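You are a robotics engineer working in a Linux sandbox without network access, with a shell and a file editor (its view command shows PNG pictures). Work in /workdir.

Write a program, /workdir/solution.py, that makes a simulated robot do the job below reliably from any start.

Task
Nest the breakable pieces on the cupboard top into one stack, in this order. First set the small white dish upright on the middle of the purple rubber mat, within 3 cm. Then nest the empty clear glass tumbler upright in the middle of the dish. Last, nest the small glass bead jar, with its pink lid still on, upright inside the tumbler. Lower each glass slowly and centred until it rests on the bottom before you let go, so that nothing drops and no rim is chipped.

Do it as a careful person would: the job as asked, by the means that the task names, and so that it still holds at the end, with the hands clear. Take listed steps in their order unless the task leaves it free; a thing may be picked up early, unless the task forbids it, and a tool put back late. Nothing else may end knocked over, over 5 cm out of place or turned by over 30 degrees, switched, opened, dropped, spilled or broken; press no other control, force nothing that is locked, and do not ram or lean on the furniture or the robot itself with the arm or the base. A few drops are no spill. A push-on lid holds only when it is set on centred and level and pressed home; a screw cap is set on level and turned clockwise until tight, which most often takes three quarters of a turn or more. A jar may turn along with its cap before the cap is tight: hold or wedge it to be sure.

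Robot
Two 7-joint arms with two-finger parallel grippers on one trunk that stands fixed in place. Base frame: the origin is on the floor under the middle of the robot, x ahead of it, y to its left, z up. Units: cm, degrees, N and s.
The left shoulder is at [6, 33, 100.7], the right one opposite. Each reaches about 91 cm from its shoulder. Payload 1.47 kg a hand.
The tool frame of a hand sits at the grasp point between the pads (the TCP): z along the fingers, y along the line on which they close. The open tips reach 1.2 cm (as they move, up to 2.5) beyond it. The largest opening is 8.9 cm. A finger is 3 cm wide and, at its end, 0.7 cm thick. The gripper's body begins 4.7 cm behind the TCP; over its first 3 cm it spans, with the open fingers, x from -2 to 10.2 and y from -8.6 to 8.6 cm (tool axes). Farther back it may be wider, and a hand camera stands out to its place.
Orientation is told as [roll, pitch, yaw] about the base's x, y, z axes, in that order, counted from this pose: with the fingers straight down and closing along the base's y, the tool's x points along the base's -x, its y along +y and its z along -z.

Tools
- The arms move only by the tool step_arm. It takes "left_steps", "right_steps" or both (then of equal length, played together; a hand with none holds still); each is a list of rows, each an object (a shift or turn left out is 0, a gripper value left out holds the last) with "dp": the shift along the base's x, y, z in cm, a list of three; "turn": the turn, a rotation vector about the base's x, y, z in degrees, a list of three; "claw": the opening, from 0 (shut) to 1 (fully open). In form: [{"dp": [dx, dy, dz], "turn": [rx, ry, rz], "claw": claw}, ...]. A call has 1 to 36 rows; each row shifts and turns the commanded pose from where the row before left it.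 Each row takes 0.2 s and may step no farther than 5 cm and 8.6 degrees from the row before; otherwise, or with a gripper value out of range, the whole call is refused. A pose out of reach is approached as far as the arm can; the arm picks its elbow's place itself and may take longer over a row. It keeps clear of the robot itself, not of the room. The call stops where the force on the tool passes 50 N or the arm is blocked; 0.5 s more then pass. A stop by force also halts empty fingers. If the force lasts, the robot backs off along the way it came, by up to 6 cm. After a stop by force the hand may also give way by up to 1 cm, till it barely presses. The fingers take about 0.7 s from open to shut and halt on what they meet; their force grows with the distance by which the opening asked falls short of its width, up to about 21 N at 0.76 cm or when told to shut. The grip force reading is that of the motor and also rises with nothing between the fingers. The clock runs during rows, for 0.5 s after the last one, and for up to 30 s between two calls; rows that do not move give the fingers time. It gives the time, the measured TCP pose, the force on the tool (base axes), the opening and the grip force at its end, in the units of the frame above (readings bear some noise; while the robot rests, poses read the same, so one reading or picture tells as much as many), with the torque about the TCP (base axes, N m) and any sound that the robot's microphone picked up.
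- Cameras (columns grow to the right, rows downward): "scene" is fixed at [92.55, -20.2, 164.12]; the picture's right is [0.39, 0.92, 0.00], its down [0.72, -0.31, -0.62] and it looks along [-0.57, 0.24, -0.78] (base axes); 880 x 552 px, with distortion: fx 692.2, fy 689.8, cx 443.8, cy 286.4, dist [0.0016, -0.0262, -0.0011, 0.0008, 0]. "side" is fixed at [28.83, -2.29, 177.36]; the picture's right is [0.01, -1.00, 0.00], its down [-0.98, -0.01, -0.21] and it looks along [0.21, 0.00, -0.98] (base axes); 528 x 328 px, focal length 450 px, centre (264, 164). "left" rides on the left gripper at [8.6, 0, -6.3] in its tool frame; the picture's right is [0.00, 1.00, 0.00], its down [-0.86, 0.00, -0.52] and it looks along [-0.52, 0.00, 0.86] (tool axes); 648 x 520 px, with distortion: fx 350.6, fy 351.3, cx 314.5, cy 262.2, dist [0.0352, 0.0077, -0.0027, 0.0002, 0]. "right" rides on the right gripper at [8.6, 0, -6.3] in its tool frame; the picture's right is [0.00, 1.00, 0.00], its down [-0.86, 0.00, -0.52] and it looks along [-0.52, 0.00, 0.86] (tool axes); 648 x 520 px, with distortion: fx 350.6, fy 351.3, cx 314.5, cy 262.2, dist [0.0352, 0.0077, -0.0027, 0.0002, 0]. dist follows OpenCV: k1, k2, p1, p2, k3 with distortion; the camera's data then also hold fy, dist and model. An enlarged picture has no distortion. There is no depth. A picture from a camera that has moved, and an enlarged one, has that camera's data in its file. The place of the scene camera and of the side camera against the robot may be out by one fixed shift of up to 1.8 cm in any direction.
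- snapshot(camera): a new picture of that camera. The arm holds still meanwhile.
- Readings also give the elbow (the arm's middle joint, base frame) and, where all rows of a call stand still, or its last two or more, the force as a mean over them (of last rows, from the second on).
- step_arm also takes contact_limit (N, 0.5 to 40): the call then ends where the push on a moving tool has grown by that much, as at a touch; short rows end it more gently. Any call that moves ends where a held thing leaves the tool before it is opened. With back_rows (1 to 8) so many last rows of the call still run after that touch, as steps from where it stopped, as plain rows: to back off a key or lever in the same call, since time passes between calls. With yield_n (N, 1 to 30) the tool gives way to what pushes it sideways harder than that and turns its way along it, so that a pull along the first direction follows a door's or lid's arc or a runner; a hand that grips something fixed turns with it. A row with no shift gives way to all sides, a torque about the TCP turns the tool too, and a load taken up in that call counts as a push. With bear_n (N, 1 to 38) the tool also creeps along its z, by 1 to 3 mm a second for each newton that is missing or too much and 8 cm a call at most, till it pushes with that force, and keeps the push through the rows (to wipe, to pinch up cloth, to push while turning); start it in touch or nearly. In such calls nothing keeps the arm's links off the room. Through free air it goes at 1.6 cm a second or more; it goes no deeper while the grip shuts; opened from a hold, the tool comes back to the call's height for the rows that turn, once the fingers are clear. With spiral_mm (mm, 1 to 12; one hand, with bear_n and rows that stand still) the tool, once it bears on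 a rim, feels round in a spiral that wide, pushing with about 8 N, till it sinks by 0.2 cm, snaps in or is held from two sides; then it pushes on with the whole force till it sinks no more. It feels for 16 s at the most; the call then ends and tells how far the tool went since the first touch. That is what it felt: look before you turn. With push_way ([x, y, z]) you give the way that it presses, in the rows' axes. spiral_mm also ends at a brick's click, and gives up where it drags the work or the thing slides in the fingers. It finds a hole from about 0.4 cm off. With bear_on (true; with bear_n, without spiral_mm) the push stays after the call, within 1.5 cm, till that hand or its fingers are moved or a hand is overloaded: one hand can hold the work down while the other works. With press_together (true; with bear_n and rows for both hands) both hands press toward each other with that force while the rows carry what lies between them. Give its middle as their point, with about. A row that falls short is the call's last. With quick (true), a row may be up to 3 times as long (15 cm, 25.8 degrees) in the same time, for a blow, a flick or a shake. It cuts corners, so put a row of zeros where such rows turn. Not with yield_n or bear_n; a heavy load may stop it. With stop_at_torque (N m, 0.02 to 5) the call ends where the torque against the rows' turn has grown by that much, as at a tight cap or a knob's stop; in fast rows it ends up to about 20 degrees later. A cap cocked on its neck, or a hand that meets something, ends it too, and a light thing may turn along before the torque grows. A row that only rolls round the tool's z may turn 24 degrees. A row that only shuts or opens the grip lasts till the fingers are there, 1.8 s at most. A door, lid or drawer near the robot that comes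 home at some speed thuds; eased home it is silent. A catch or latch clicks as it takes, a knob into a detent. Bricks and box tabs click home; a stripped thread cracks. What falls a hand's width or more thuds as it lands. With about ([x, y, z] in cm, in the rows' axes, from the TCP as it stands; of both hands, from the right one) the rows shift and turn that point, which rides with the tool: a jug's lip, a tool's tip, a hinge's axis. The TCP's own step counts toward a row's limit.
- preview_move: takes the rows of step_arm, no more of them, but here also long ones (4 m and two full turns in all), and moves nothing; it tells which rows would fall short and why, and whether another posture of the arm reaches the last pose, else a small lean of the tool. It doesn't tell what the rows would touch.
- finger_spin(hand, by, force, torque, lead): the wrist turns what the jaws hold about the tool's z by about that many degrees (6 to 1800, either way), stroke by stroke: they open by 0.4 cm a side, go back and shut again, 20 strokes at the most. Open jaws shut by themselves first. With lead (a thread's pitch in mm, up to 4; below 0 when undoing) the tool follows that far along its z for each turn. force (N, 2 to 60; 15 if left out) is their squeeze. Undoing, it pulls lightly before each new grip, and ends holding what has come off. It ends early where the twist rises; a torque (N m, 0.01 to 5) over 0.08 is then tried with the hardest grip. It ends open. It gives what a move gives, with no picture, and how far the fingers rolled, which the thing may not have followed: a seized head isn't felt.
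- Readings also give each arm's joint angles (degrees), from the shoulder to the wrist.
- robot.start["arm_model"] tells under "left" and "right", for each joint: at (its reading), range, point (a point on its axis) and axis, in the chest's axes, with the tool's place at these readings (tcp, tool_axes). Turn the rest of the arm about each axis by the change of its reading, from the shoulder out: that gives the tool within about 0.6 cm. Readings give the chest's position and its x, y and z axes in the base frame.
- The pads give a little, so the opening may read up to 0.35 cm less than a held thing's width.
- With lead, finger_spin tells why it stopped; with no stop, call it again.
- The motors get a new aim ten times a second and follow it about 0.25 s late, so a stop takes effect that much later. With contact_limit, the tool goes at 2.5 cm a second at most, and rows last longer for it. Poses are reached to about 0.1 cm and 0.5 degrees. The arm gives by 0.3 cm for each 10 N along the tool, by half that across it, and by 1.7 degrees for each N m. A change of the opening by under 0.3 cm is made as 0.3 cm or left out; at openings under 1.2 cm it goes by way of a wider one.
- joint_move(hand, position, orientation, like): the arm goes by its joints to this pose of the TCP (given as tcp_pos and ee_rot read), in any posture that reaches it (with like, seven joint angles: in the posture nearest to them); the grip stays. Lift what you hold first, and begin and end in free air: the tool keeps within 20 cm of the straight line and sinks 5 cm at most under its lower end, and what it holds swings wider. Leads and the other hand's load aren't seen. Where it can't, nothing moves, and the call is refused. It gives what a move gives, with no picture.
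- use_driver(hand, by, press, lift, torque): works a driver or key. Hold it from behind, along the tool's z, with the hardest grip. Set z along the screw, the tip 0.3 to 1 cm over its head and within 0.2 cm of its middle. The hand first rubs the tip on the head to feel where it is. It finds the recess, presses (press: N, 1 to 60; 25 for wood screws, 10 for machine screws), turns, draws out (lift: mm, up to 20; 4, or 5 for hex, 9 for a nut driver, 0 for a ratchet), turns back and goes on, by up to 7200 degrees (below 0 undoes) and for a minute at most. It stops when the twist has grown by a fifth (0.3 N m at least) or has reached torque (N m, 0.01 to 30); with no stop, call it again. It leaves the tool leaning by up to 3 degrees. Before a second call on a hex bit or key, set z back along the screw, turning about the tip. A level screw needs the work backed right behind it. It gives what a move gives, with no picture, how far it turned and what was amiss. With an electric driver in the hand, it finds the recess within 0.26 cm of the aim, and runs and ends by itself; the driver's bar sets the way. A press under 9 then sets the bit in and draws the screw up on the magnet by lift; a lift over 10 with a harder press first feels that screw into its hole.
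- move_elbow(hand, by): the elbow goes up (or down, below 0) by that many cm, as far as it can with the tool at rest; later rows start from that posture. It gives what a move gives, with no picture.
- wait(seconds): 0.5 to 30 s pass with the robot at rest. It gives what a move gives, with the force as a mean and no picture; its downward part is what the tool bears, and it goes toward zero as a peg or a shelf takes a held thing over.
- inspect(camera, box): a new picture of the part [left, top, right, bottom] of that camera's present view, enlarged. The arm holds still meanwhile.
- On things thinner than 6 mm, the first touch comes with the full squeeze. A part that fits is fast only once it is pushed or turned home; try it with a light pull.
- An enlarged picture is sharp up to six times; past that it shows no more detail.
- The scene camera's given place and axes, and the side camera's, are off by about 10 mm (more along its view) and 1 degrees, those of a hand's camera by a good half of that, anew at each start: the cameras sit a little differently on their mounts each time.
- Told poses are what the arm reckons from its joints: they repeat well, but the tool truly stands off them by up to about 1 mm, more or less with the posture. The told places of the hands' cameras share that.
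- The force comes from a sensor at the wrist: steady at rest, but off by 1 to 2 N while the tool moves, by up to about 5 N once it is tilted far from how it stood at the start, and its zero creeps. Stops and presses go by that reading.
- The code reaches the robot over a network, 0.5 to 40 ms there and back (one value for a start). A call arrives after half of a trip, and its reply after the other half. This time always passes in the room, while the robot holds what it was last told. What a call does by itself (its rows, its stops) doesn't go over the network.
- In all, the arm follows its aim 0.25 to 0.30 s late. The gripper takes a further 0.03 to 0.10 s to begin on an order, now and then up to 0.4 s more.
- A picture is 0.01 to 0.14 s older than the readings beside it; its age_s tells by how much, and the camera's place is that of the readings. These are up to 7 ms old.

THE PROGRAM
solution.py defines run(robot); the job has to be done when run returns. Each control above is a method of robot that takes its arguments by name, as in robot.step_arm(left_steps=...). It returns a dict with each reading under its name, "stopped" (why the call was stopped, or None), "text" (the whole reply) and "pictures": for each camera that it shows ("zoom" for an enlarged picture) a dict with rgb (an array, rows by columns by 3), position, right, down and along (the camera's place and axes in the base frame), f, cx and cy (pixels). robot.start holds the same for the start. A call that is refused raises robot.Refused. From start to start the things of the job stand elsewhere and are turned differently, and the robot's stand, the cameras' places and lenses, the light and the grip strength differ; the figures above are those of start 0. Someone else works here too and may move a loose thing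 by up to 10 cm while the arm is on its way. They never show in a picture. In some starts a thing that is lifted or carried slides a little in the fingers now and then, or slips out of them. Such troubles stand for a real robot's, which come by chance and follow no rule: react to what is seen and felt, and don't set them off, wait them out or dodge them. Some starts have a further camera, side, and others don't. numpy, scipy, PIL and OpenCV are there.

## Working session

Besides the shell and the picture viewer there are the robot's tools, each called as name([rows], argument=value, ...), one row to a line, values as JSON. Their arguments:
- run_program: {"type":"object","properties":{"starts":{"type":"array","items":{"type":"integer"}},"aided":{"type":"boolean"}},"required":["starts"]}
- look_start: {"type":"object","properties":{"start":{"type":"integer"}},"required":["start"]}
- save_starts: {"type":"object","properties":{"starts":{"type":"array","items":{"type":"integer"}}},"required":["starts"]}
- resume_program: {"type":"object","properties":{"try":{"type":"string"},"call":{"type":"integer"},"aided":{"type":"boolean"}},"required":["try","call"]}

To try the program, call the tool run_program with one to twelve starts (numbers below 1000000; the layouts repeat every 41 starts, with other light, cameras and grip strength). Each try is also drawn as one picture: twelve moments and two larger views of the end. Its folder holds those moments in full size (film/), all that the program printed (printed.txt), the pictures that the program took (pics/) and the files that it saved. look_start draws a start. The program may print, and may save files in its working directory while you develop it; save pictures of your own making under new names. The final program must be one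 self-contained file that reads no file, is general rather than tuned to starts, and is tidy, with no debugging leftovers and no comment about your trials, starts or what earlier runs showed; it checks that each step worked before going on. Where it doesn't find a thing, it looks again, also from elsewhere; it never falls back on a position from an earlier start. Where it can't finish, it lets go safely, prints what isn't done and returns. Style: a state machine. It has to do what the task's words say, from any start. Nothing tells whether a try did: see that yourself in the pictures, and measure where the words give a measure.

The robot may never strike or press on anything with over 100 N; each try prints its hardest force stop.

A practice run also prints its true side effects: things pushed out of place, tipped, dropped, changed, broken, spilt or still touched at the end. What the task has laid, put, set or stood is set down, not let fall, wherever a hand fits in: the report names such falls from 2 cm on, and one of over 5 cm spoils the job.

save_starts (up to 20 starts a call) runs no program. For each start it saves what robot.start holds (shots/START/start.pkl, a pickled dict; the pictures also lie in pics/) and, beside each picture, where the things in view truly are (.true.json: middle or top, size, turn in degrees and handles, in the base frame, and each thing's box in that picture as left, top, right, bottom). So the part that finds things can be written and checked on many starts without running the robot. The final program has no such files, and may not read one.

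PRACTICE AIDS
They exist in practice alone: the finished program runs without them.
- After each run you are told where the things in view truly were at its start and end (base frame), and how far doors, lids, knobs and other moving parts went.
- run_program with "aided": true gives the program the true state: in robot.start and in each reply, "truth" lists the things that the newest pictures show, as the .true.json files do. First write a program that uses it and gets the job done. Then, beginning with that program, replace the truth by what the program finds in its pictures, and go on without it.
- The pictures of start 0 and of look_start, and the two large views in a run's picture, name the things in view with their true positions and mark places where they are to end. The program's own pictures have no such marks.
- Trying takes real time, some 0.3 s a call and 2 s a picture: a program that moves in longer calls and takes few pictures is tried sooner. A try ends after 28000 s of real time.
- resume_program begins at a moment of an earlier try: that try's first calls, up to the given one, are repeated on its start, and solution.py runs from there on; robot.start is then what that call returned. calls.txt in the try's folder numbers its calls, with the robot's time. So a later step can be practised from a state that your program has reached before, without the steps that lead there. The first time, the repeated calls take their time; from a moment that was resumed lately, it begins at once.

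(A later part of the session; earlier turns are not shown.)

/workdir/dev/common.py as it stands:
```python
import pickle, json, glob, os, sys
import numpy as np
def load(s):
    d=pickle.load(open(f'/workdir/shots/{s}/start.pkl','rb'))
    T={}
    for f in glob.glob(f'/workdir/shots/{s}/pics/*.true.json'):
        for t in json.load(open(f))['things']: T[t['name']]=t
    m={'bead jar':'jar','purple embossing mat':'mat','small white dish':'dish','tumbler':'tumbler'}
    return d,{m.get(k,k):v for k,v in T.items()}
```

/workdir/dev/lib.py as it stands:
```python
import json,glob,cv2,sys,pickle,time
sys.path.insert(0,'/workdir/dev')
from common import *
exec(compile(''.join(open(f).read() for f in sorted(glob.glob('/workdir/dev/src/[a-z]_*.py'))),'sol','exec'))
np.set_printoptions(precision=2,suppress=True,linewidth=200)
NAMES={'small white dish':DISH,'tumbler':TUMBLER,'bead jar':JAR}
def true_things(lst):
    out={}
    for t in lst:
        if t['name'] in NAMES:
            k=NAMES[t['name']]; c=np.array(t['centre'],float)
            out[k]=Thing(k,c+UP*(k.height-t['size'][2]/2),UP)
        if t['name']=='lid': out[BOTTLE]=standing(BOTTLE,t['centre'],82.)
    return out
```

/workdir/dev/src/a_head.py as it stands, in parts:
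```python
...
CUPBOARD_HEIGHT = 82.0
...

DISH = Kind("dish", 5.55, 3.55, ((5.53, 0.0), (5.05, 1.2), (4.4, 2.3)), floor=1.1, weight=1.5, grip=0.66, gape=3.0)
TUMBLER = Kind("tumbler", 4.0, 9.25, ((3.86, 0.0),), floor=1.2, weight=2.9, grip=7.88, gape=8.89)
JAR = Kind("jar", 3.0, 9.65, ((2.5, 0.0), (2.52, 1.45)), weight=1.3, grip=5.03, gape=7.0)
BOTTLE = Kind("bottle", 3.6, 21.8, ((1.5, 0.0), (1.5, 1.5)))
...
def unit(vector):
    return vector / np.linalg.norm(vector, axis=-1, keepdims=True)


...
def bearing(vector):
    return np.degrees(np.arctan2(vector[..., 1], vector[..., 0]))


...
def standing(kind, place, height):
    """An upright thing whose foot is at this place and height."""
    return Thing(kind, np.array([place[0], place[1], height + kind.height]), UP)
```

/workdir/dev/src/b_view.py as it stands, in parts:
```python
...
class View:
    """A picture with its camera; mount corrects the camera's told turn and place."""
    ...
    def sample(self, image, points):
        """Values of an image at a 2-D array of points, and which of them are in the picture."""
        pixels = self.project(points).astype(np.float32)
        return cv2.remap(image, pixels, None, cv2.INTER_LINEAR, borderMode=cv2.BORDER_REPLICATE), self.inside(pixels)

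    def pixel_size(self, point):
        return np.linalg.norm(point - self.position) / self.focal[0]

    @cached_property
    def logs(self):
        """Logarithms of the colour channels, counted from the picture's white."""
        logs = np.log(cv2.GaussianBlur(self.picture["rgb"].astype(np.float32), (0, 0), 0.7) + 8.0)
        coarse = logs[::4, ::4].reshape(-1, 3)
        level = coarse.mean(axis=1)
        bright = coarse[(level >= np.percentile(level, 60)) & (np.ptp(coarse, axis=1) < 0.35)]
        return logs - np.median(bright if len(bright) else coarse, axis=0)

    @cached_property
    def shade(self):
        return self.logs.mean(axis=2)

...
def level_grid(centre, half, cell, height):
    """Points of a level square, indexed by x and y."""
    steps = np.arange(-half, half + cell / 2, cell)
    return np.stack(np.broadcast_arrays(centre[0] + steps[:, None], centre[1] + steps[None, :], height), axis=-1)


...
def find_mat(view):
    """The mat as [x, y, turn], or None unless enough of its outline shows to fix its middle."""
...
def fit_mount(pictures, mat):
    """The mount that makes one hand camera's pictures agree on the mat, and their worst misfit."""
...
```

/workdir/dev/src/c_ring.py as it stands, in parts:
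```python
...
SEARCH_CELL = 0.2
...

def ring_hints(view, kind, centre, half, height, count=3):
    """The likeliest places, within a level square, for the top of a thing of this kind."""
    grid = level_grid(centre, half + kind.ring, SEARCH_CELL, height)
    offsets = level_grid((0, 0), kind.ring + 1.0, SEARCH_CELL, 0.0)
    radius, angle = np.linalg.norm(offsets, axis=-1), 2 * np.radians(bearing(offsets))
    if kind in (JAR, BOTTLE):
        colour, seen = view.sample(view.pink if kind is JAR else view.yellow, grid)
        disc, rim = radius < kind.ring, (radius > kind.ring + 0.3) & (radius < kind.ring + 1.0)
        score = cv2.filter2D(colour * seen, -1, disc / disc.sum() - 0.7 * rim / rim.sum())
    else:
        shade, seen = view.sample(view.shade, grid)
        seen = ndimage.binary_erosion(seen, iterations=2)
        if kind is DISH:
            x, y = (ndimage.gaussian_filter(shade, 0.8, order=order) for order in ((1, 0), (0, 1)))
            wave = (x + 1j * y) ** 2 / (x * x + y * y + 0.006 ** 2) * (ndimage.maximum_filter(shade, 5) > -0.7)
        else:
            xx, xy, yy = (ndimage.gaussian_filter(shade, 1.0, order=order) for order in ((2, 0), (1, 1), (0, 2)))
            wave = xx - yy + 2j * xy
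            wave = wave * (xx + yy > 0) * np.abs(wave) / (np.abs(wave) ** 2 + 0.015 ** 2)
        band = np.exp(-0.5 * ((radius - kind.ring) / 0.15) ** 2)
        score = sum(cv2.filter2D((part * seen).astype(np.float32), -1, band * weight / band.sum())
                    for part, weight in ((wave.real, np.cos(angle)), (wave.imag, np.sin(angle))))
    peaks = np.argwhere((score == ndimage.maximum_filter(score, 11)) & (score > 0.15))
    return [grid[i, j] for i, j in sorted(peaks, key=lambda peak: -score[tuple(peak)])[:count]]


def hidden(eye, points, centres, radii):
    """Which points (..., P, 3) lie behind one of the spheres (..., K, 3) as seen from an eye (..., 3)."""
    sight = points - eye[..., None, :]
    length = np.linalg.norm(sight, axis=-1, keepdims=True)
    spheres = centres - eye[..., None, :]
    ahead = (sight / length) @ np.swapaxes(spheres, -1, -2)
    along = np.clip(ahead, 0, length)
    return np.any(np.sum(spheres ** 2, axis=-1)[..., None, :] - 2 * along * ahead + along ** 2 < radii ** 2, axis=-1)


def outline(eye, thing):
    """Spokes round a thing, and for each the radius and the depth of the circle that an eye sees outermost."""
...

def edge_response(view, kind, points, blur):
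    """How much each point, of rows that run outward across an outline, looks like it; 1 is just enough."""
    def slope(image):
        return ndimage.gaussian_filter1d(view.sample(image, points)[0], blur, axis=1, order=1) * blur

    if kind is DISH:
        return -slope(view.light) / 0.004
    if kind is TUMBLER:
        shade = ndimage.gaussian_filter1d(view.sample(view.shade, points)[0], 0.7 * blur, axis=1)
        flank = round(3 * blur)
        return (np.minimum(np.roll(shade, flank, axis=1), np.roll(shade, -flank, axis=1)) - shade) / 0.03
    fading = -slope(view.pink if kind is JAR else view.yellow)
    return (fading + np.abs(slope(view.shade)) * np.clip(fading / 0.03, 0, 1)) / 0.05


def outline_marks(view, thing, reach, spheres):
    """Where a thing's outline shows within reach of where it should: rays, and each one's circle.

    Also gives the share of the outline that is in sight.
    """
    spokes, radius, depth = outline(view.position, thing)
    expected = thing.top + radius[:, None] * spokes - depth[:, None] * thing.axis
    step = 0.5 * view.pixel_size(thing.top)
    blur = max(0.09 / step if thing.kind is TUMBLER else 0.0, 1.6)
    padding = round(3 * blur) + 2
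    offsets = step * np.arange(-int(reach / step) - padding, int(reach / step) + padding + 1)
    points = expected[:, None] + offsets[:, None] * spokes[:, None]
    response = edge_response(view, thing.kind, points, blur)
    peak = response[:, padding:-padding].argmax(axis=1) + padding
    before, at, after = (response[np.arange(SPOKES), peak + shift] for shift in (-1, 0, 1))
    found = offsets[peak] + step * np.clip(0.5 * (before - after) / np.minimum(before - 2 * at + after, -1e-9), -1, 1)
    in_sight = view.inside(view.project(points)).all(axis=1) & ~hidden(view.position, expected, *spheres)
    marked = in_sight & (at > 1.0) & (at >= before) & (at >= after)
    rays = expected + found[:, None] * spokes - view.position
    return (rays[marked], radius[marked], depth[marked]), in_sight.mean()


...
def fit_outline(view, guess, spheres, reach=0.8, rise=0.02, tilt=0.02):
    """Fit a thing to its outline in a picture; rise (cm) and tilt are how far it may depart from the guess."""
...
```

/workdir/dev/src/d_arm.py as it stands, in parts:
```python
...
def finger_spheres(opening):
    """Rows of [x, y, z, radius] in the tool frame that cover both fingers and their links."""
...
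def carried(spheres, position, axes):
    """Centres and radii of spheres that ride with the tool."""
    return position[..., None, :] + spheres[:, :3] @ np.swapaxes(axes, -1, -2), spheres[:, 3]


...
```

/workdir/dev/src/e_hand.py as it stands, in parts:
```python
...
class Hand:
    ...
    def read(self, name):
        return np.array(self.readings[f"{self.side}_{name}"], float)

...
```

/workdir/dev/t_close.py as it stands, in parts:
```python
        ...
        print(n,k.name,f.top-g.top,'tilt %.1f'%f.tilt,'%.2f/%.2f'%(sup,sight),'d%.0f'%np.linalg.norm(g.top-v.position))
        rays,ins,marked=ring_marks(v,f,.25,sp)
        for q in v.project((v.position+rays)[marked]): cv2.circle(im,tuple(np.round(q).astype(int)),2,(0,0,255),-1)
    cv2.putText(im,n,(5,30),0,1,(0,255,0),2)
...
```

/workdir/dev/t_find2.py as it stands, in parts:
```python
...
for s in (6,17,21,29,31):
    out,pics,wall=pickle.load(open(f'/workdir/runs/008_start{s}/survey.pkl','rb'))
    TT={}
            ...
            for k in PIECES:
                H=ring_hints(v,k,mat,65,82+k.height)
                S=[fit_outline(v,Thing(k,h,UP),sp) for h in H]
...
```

View /workdir/dev/m.png

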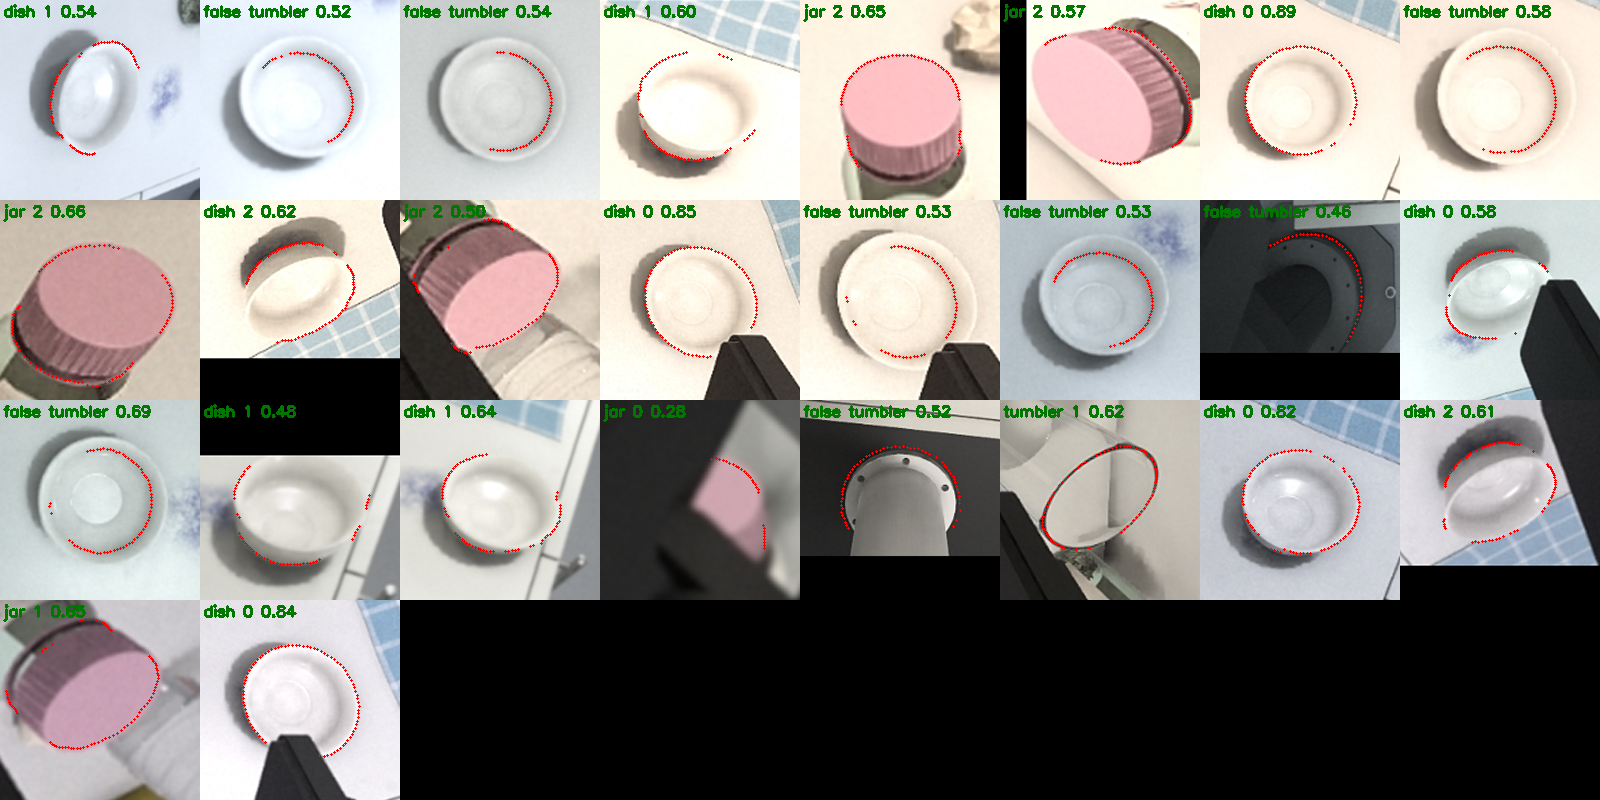

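```bash
cd /workdir && cat > dev/t_prof.py <<'EOF'
from lib import *
D=[]
for s in (6,17,21,29,31):
    out,pics,wall=pickle.load(open(f'/workdir/runs/008_start{s}/survey.pkl','rb'))
    TT={}
    for o in out: TT.update(true_things(o[3]))
    for side in('left','right'):
        P=[o for o in out if o[0]==side]
        mount,mat,mis=fit_mount([o[2] for o in P],find_mat(View(P[0][2])))
        for o in P: D.append((View(o[2],mount),carried(finger_spheres(8.89)+[0,0,0,.1],*o[4]),TT))
def score(k,circles):
    old=k.circles; E=[]
    G=[(v,sp,standing(k,next(t for kk,t in TT.items() if kk.name==k.name).top,82.)) for v,sp,TT in D]
    object.__setattr__(k,'circles',circles)
    for v,sp,g in G:
        f=fit_outline(v,g,sp)
        if f.in_sight>.7 and f.support>.3: E.append([f.support/f.in_sight,np.linalg.norm(f.thing.top-g.top),(f.thing.top-g.top)@unit((v.position-g.top)*[1,1,0])])
    object.__setattr__(k,'circles',old)
    np.set_printoptions(precision=3); print(k.name,circles,len(E),np.mean(E,0))
for d in (1.45,1.7,1.9,2.1,2.3): score(JAR,((2.5,0),(2.5,d)))
for r in (2.42,2.46): score(JAR,((r,0),(2.5,1.9)))
score(DISH,((5.53,0),))
for a,b in((5.05,4.4),(5.25,4.4),(5.25,4.7),(5.35,4.7),(5.35,4.9),(5.45,4.9)): score(DISH,((5.53,0),(a,1.2),(b,2.3)))
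for r in(3.8,3.84,3.88): score(TUMBLER,((r,0),))
R=[]
for v,sp,TT in D:
    f=fit_outline(v,standing(TUMBLER,TT[TUMBLER].top,82.),sp)
    if f.in_sight>.7:
        sk,r,d=outline(v.position,f.thing); step=.5*v.pixel_size(f.thing.top)
        pts=f.thing.top+(3.86+step*np.arange(-12,13))[None,:,None]*sk[:,None]
        R.append(np.percentile(edge_response(v,TUMBLER,pts,1.6)[:,10:15].max(1)*.03,[15,30,50]))
print(np.array(R).T)
EOF
cd dev && python t_prof.py
```

```text
jar ((2.5, 0), (2.5, 1.45)) 15 [0.752 0.255 0.146]
jar ((2.5, 0), (2.5, 1.7)) 17 [0.747 0.217 0.087]
jar ((2.5, 0), (2.5, 1.9)) 16 [0.685 0.188 0.039]
jar ((2.5, 0), (2.5, 2.1)) 16 [ 0.565  0.243 -0.026]
jar ((2.5, 0), (2.5, 2.3)) 15 [ 0.53   0.28  -0.011]
jar ((2.42, 0), (2.5, 1.9)) 16 [ 0.8    0.188 -0.037]
jar ((2.46, 0), (2.5, 1.9)) 16 [0.768 0.184 0.003]
dish ((5.53, 0),) 24 [ 0.834  0.135 -0.005]
dish ((5.53, 0), (5.05, 1.2), (4.4, 2.3)) 24 [0.796 0.158 0.04 ]
dish ((5.53, 0), (5.25, 1.2), (4.4, 2.3)) 24 [ 0.745  0.164 -0.013]
dish ((5.53, 0), (5.25, 1.2), (4.7, 2.3)) 24 [ 0.743  0.189 -0.128]
dish ((5.53, 0), (5.35, 1.2), (4.7, 2.3)) 24 [ 0.655  0.19  -0.13 ]
dish ((5.53, 0), (5.35, 1.2), (4.9, 2.3)) 24 [ 0.645  0.28  -0.199]
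dish ((5.53, 0), (5.45, 1.2), (4.9, 2.3)) 24 [ 0.58   0.303 -0.222]
tumbler ((3.8, 0),) 24 [0.694 0.189 0.096]
tumbler ((3.84, 0),) 23 [0.821 0.172 0.048]
tumbler ((3.88, 0),) 22 [0.919 0.161 0.007]
[[0.134 0.22  0.157 0.211 0.317 0.331 0.319 0.487 0.149 0.002 0.239 0.309 0.25  0.154 0.054 0.339 0.472 0.16  0.006 0.186 0.202 0.241]
 [0.253 0.275 0.306 0.267 0.444 0.383 0.429 0.539 0.241 0.199 0.338 0.445 0.305 0.195 0.185 0.409 0.518 0.328 0.197 0.283 0.374 0.292]
 [0.324 0.294 0.377 0.305 0.533 0.436 0.494 0.636 0.39  0.353 0.449 0.524 0.377 0.217 0.47  0.495 0.622 0.413 0.398 0.352 0.536 0.341]]
```

```bash
cd /workdir && python - <<'EOF'
s=open('dev/src/a_head.py').read()
s=s.replace("((5.53, 0.0), (5.05, 1.2), (4.4, 2.3))","((5.5, 0.0),)").replace("((3.86, 0.0),)","((3.89, 0.0),)").replace("((2.5, 0.0), (2.52, 1.45))","((2.44, 0.0), (2.5, 1.8))")
open('dev/src/a_head.py','w').write(s)
s=open('dev/src/c_ring.py').read()
a=s.index("def edge_response"); b=s.index("def outline_marks")
s=s[:a]+'''def edge_response(view, kind, points, blur):
    """How much each point, of rows that run outward across an outline, looks like it; 1 is just enough."""
    def slope(rows):
        return ndimage.gaussian_filter1d(rows, blur, axis=1, order=1) * blur

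    shade = view.sample(view.shade, points)[0]
    if kind is DISH:
        return -slope(np.exp(3 * (shade - max(np.percentile(shade, 80), -0.7)))) / 0.012
    if kind is TUMBLER:
        shade = ndimage.gaussian_filter1d(shade, 0.7 * blur, axis=1)
        flank = round(3 * blur)
        return (np.minimum(np.roll(shade, flank, axis=1), np.roll(shade, -flank, axis=1)) - shade) / 0.08
    fading = -slope(view.sample(view.pink if kind is JAR else view.yellow, points)[0])
    return (fading + np.abs(slope(shade)) * np.clip(fading / 0.03, 0, 1)) / 0.05


'''+s[b:]
a=s.index("def ring_hints"); b=s.index("def hidden")
s=s[:a]+'''def ring_hints(view, kind, centre, half):
    """The likeliest places, within a level square, for the top of a thing of this kind that stands on the cupboard."""
    grid = level_grid(centre, half + kind.ring, SEARCH_CELL, CUPBOARD_HEIGHT + kind.height)
    offsets = level_grid((0, 0), kind.ring + 1.0, SEARCH_CELL, 0.0)
    radius, angle = np.linalg.norm(offsets, axis=-1), np.radians(bearing(offsets))
    shade, seen = view.sample(view.shade, grid)
    if kind in (JAR, BOTTLE):
        disc, rim = radius < kind.ring, (radius > kind.ring + 0.3) & (radius < kind.ring + 1.0)
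        colour = view.sample(view.pink if kind is JAR else view.yellow, grid)[0]
        score = cv2.filter2D(colour * seen, -1, disc / disc.sum() - 0.7 * rim / rim.sum())
    else:
        if kind is DISH:
            x, y = (ndimage.gaussian_filter(shade, 0.8, order=order) for order in ((1, 0), (0, 1)))
            wave = -(x + 1j * y) / np.sqrt(x * x + y * y + 0.006 ** 2)
        else:
            xx, xy, yy = (ndimage.gaussian_filter(shade, 1.0, order=order) for order in ((2, 0), (1, 1), (0, 2)))
            wave, angle = xx - yy + 2j * xy, 2 * angle
            wave = wave * (xx + yy > 0) * np.abs(wave) / (np.abs(wave) ** 2 + 0.025 ** 2)
        wave *= ndimage.binary_erosion(seen, iterations=2) & (ndimage.maximum_filter(shade, 5) > -1.2)
        band = np.exp(-0.5 * ((radius - kind.ring - 0.05) / 0.12) ** 2)
        score = sum(cv2.filter2D(part.astype(np.float32), -1, band * weight / band.sum())
                    for part, weight in ((wave.real, np.cos(angle)), (wave.imag, np.sin(angle))))
    peaks = np.argwhere((score == ndimage.maximum_filter(score, 11)) & (score > 0.12))
    return [grid[i, j] for i, j in sorted(peaks, key=lambda peak: -score[tuple(peak)])[:5]]


'''+s[b:]
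open('dev/src/c_ring.py','w').write(s)
s=open('dev/src/b_view.py').read()
s=s.replace('''    @cached_property
    def light(self):
        return np.exp(self.shade)

''','')
open('dev/src/b_view.py','w').write(s)
EOF
cd dev; sed -i 's/mat,65,82+k.height)/mat,65)/' t_find.py t_find2.py; sed -i "s/^        print(s,side,refine_wall.*//; s/print('  ?'.*); continue/continue/" t_find.py; python t_find.py
sed -i 's/f,sup,sight=fit_ring(v,g,sp,\(.*\))$/x=fit_outline(v,g,sp,1.2,\1); f,sup,sight=x.thing,x.support,x.in_sight/; s/rays,ins,marked=ring_marks(v,f,.25,sp)/rays=outline_marks(v,f,.25,sp)[0][0]/; s/(v.position+rays)\[marked\]/v.position+rays/' t_close.py; python t_close.py
```

```text
dish
     [0.74 0.96 0.   0.83 0.95 0.71 1.   0.58 0.88 0.74 0.99 0.92 0.98 0.8  1.   0.95 0.91 0.   0.   0.73 0.94 0.77 0.99]
     [0.75 0.96 0.65 0.83 0.96 0.72 1.   0.59 0.88 0.74 0.99 0.92 0.98 0.8  0.99 0.95 0.91 0.71 0.74 0.73 0.94 0.76 0.99]
     [0.16 0.22 0.14 0.14 0.09 0.06 0.1  0.31 0.2  0.29 0.18 0.16 0.11 0.18 0.08 0.05 0.04 0.04 0.24 0.22 0.16 0.25 0.24]
t 0.15505052649456522
dish false
     [0.29 0.29 0.3  0.3  0.3  0.32 0.33 0.33 0.33 0.34 0.34 0.38]
tumbler
     [0.89 1.   0.92 0.95 1.   1.   1.   1.   0.93 0.74 0.95 0.95 0.98 0.97 0.73 1.   1.   0.83 0.97 0.88 0.72 0.99]
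     [0.89 1.   0.92 0.95 1.   1.   1.   1.   0.93 0.74 0.94 0.95 0.98 0.97 0.73 1.   1.   0.83 0.97 0.88 0.72 0.99]
     [0.21 0.19 0.17 0.21 0.24 0.19 0.19 0.23 0.18 0.26 0.12 0.1  0.05 0.12 0.24 0.24 0.04 0.08 0.01 0.45 0.4  0.32]
t 0.11084690960970792
tumbler false
     [0.24 0.26 0.26 0.28 0.29 0.3  0.3  0.31 0.31 0.31 0.33 0.42]
jar false
     [0.   0.   0.   0.   0.   0.   0.   0.   0.   0.   0.   0.17]
jar
     [0.61 0.76 0.81 0.61 0.93 0.95 0.81 0.92 0.82 0.9  0.   0.98 0.71 1.   0.93 0.81]
     [0.64 0.75 0.81 0.62 0.93 0.95 0.77 0.92 0.82 0.9  0.31 0.98 0.71 1.   0.93 0.81]
     [0.25 0.05 0.3  0.28 0.13 0.25 0.3  0.11 0.31 0.01 0.17 0.26 0.14 0.44 0.37 0.28]
t 0.09242451190948486
bottle false
     [0.   0.   0.   0.   0.   0.   0.   0.   0.11 0.22 0.33 0.33]
bottle
     [0.88 0.97]
     [0.88 0.99]
     [0.47 0.43]
t 0.11928248405456543
d2 dish [-0.04  0.44 -0.34] tilt 0.0 0.80/0.93 d18
d3 dish [ 0.04  0.46 -0.25] tilt 1.0 0.72/0.76 d13
d4 dish [ 0.03  0.46 -0.19] tilt 2.5 0.72/0.76 d13
d5 dish [-0.18  0.42 -0.23] tilt 2.0 0.77/0.78 d13
t1 dish [-1.08 -0.74 -1.21] tilt 0.0 0.70/0.72 d35
t1 tumbler [-0.84 -0.62 -1.76] tilt 0.0 1.00/1.00 d23
t1 jar [-1.07 -0.49 -0.7 ] tilt 0.0 0.53/0.59 d30
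t2 dish [-0.73 -0.93 -0.55] tilt 0.0 0.69/1.00 d33
t2 tumbler [-0.93 -1.03 -1.03] tilt 2.9 0.89/1.00 d14
t3 tumbler [ 0.89 -0.31  0.61] tilt 3.7 0.34/0.52 d10
t4 dish [-0.01 -0.67 -0.05] tilt 0.0 0.34/0.79 d34
t4 tumbler [-0.1  -0.74 -0.09] tilt 2.4 0.29/0.48 d10
t5 dish [-0.9  -1.14 -0.72] tilt 0.0 0.68/1.00 d18
t5 tumbler [-0.06 -0.6  -0.12] tilt 2.6 0.31/0.48 d10
t6 dish [-0.9  -1.17 -0.95] tilt 0.0 0.76/1.00 d20
t6 tumbler [-1.05 -1.05 -1.  ] tilt 2.5 0.78/1.00 d14
j1 dish [-0.41 -0.11 -0.95] tilt 0.0 0.59/0.76 d35
j1 tumbler [-0.38 -0.1  -0.61] tilt 0.0 0.44/0.54 d30
j1 jar [-0.23 -0.1   0.18] tilt 0.0 1.00/1.00 d23
j2 dish [-0.75 -0.16 -0.69] tilt 0.0 0.50/0.62 d31
j2 jar [-0.2  -0.01  0.01] tilt 0.7 1.00/1.00 d14
j3 dish [-0.67 -0.15 -0.48] tilt 0.0 0.26/0.28 d29
j3 jar [-0.19  0.04 -0.02] tilt 1.2 0.99/1.00 d11
j4 dish [-0.48 -0.37 -0.55] tilt 0.0 0.81/1.00 d36
j4 tumbler [-2.3   0.12 -2.01] tilt 0.0 0.30/1.00 d32
j4 jar [-0.18 -0.02 -0.05] tilt 2.3 0.91/0.93 d11
j5 dish [-0.21 -0.37 -0.31] tilt 0.0 0.64/1.00 d27
j5 tumbler [-0.33 -0.25 -0.61] tilt 0.0 0.64/1.00 d20
j5 jar [-0.06  0.   -0.02] tilt 1.0 0.93/0.93 d11
j6 dish [-0.28 -0.21 -0.12] tilt 0.0 0.66/1.00 d18
j6 tumbler [-0.42 -0.11 -0.61] tilt 3.0 0.42/0.71 d13
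j6 jar [-0.08 -0.02 -0.04] tilt 1.3 0.89/0.93 d11
j7 dish [-0.22 -0.32 -0.23] tilt 0.0 0.61/1.00 d27
j7 tumbler [-0.32 -0.23 -0.39] tilt 0.0 0.90/1.00 d20
j7 jar [-0.15 -0.09  0.01] tilt 0.0 0.97/1.00 d19
```

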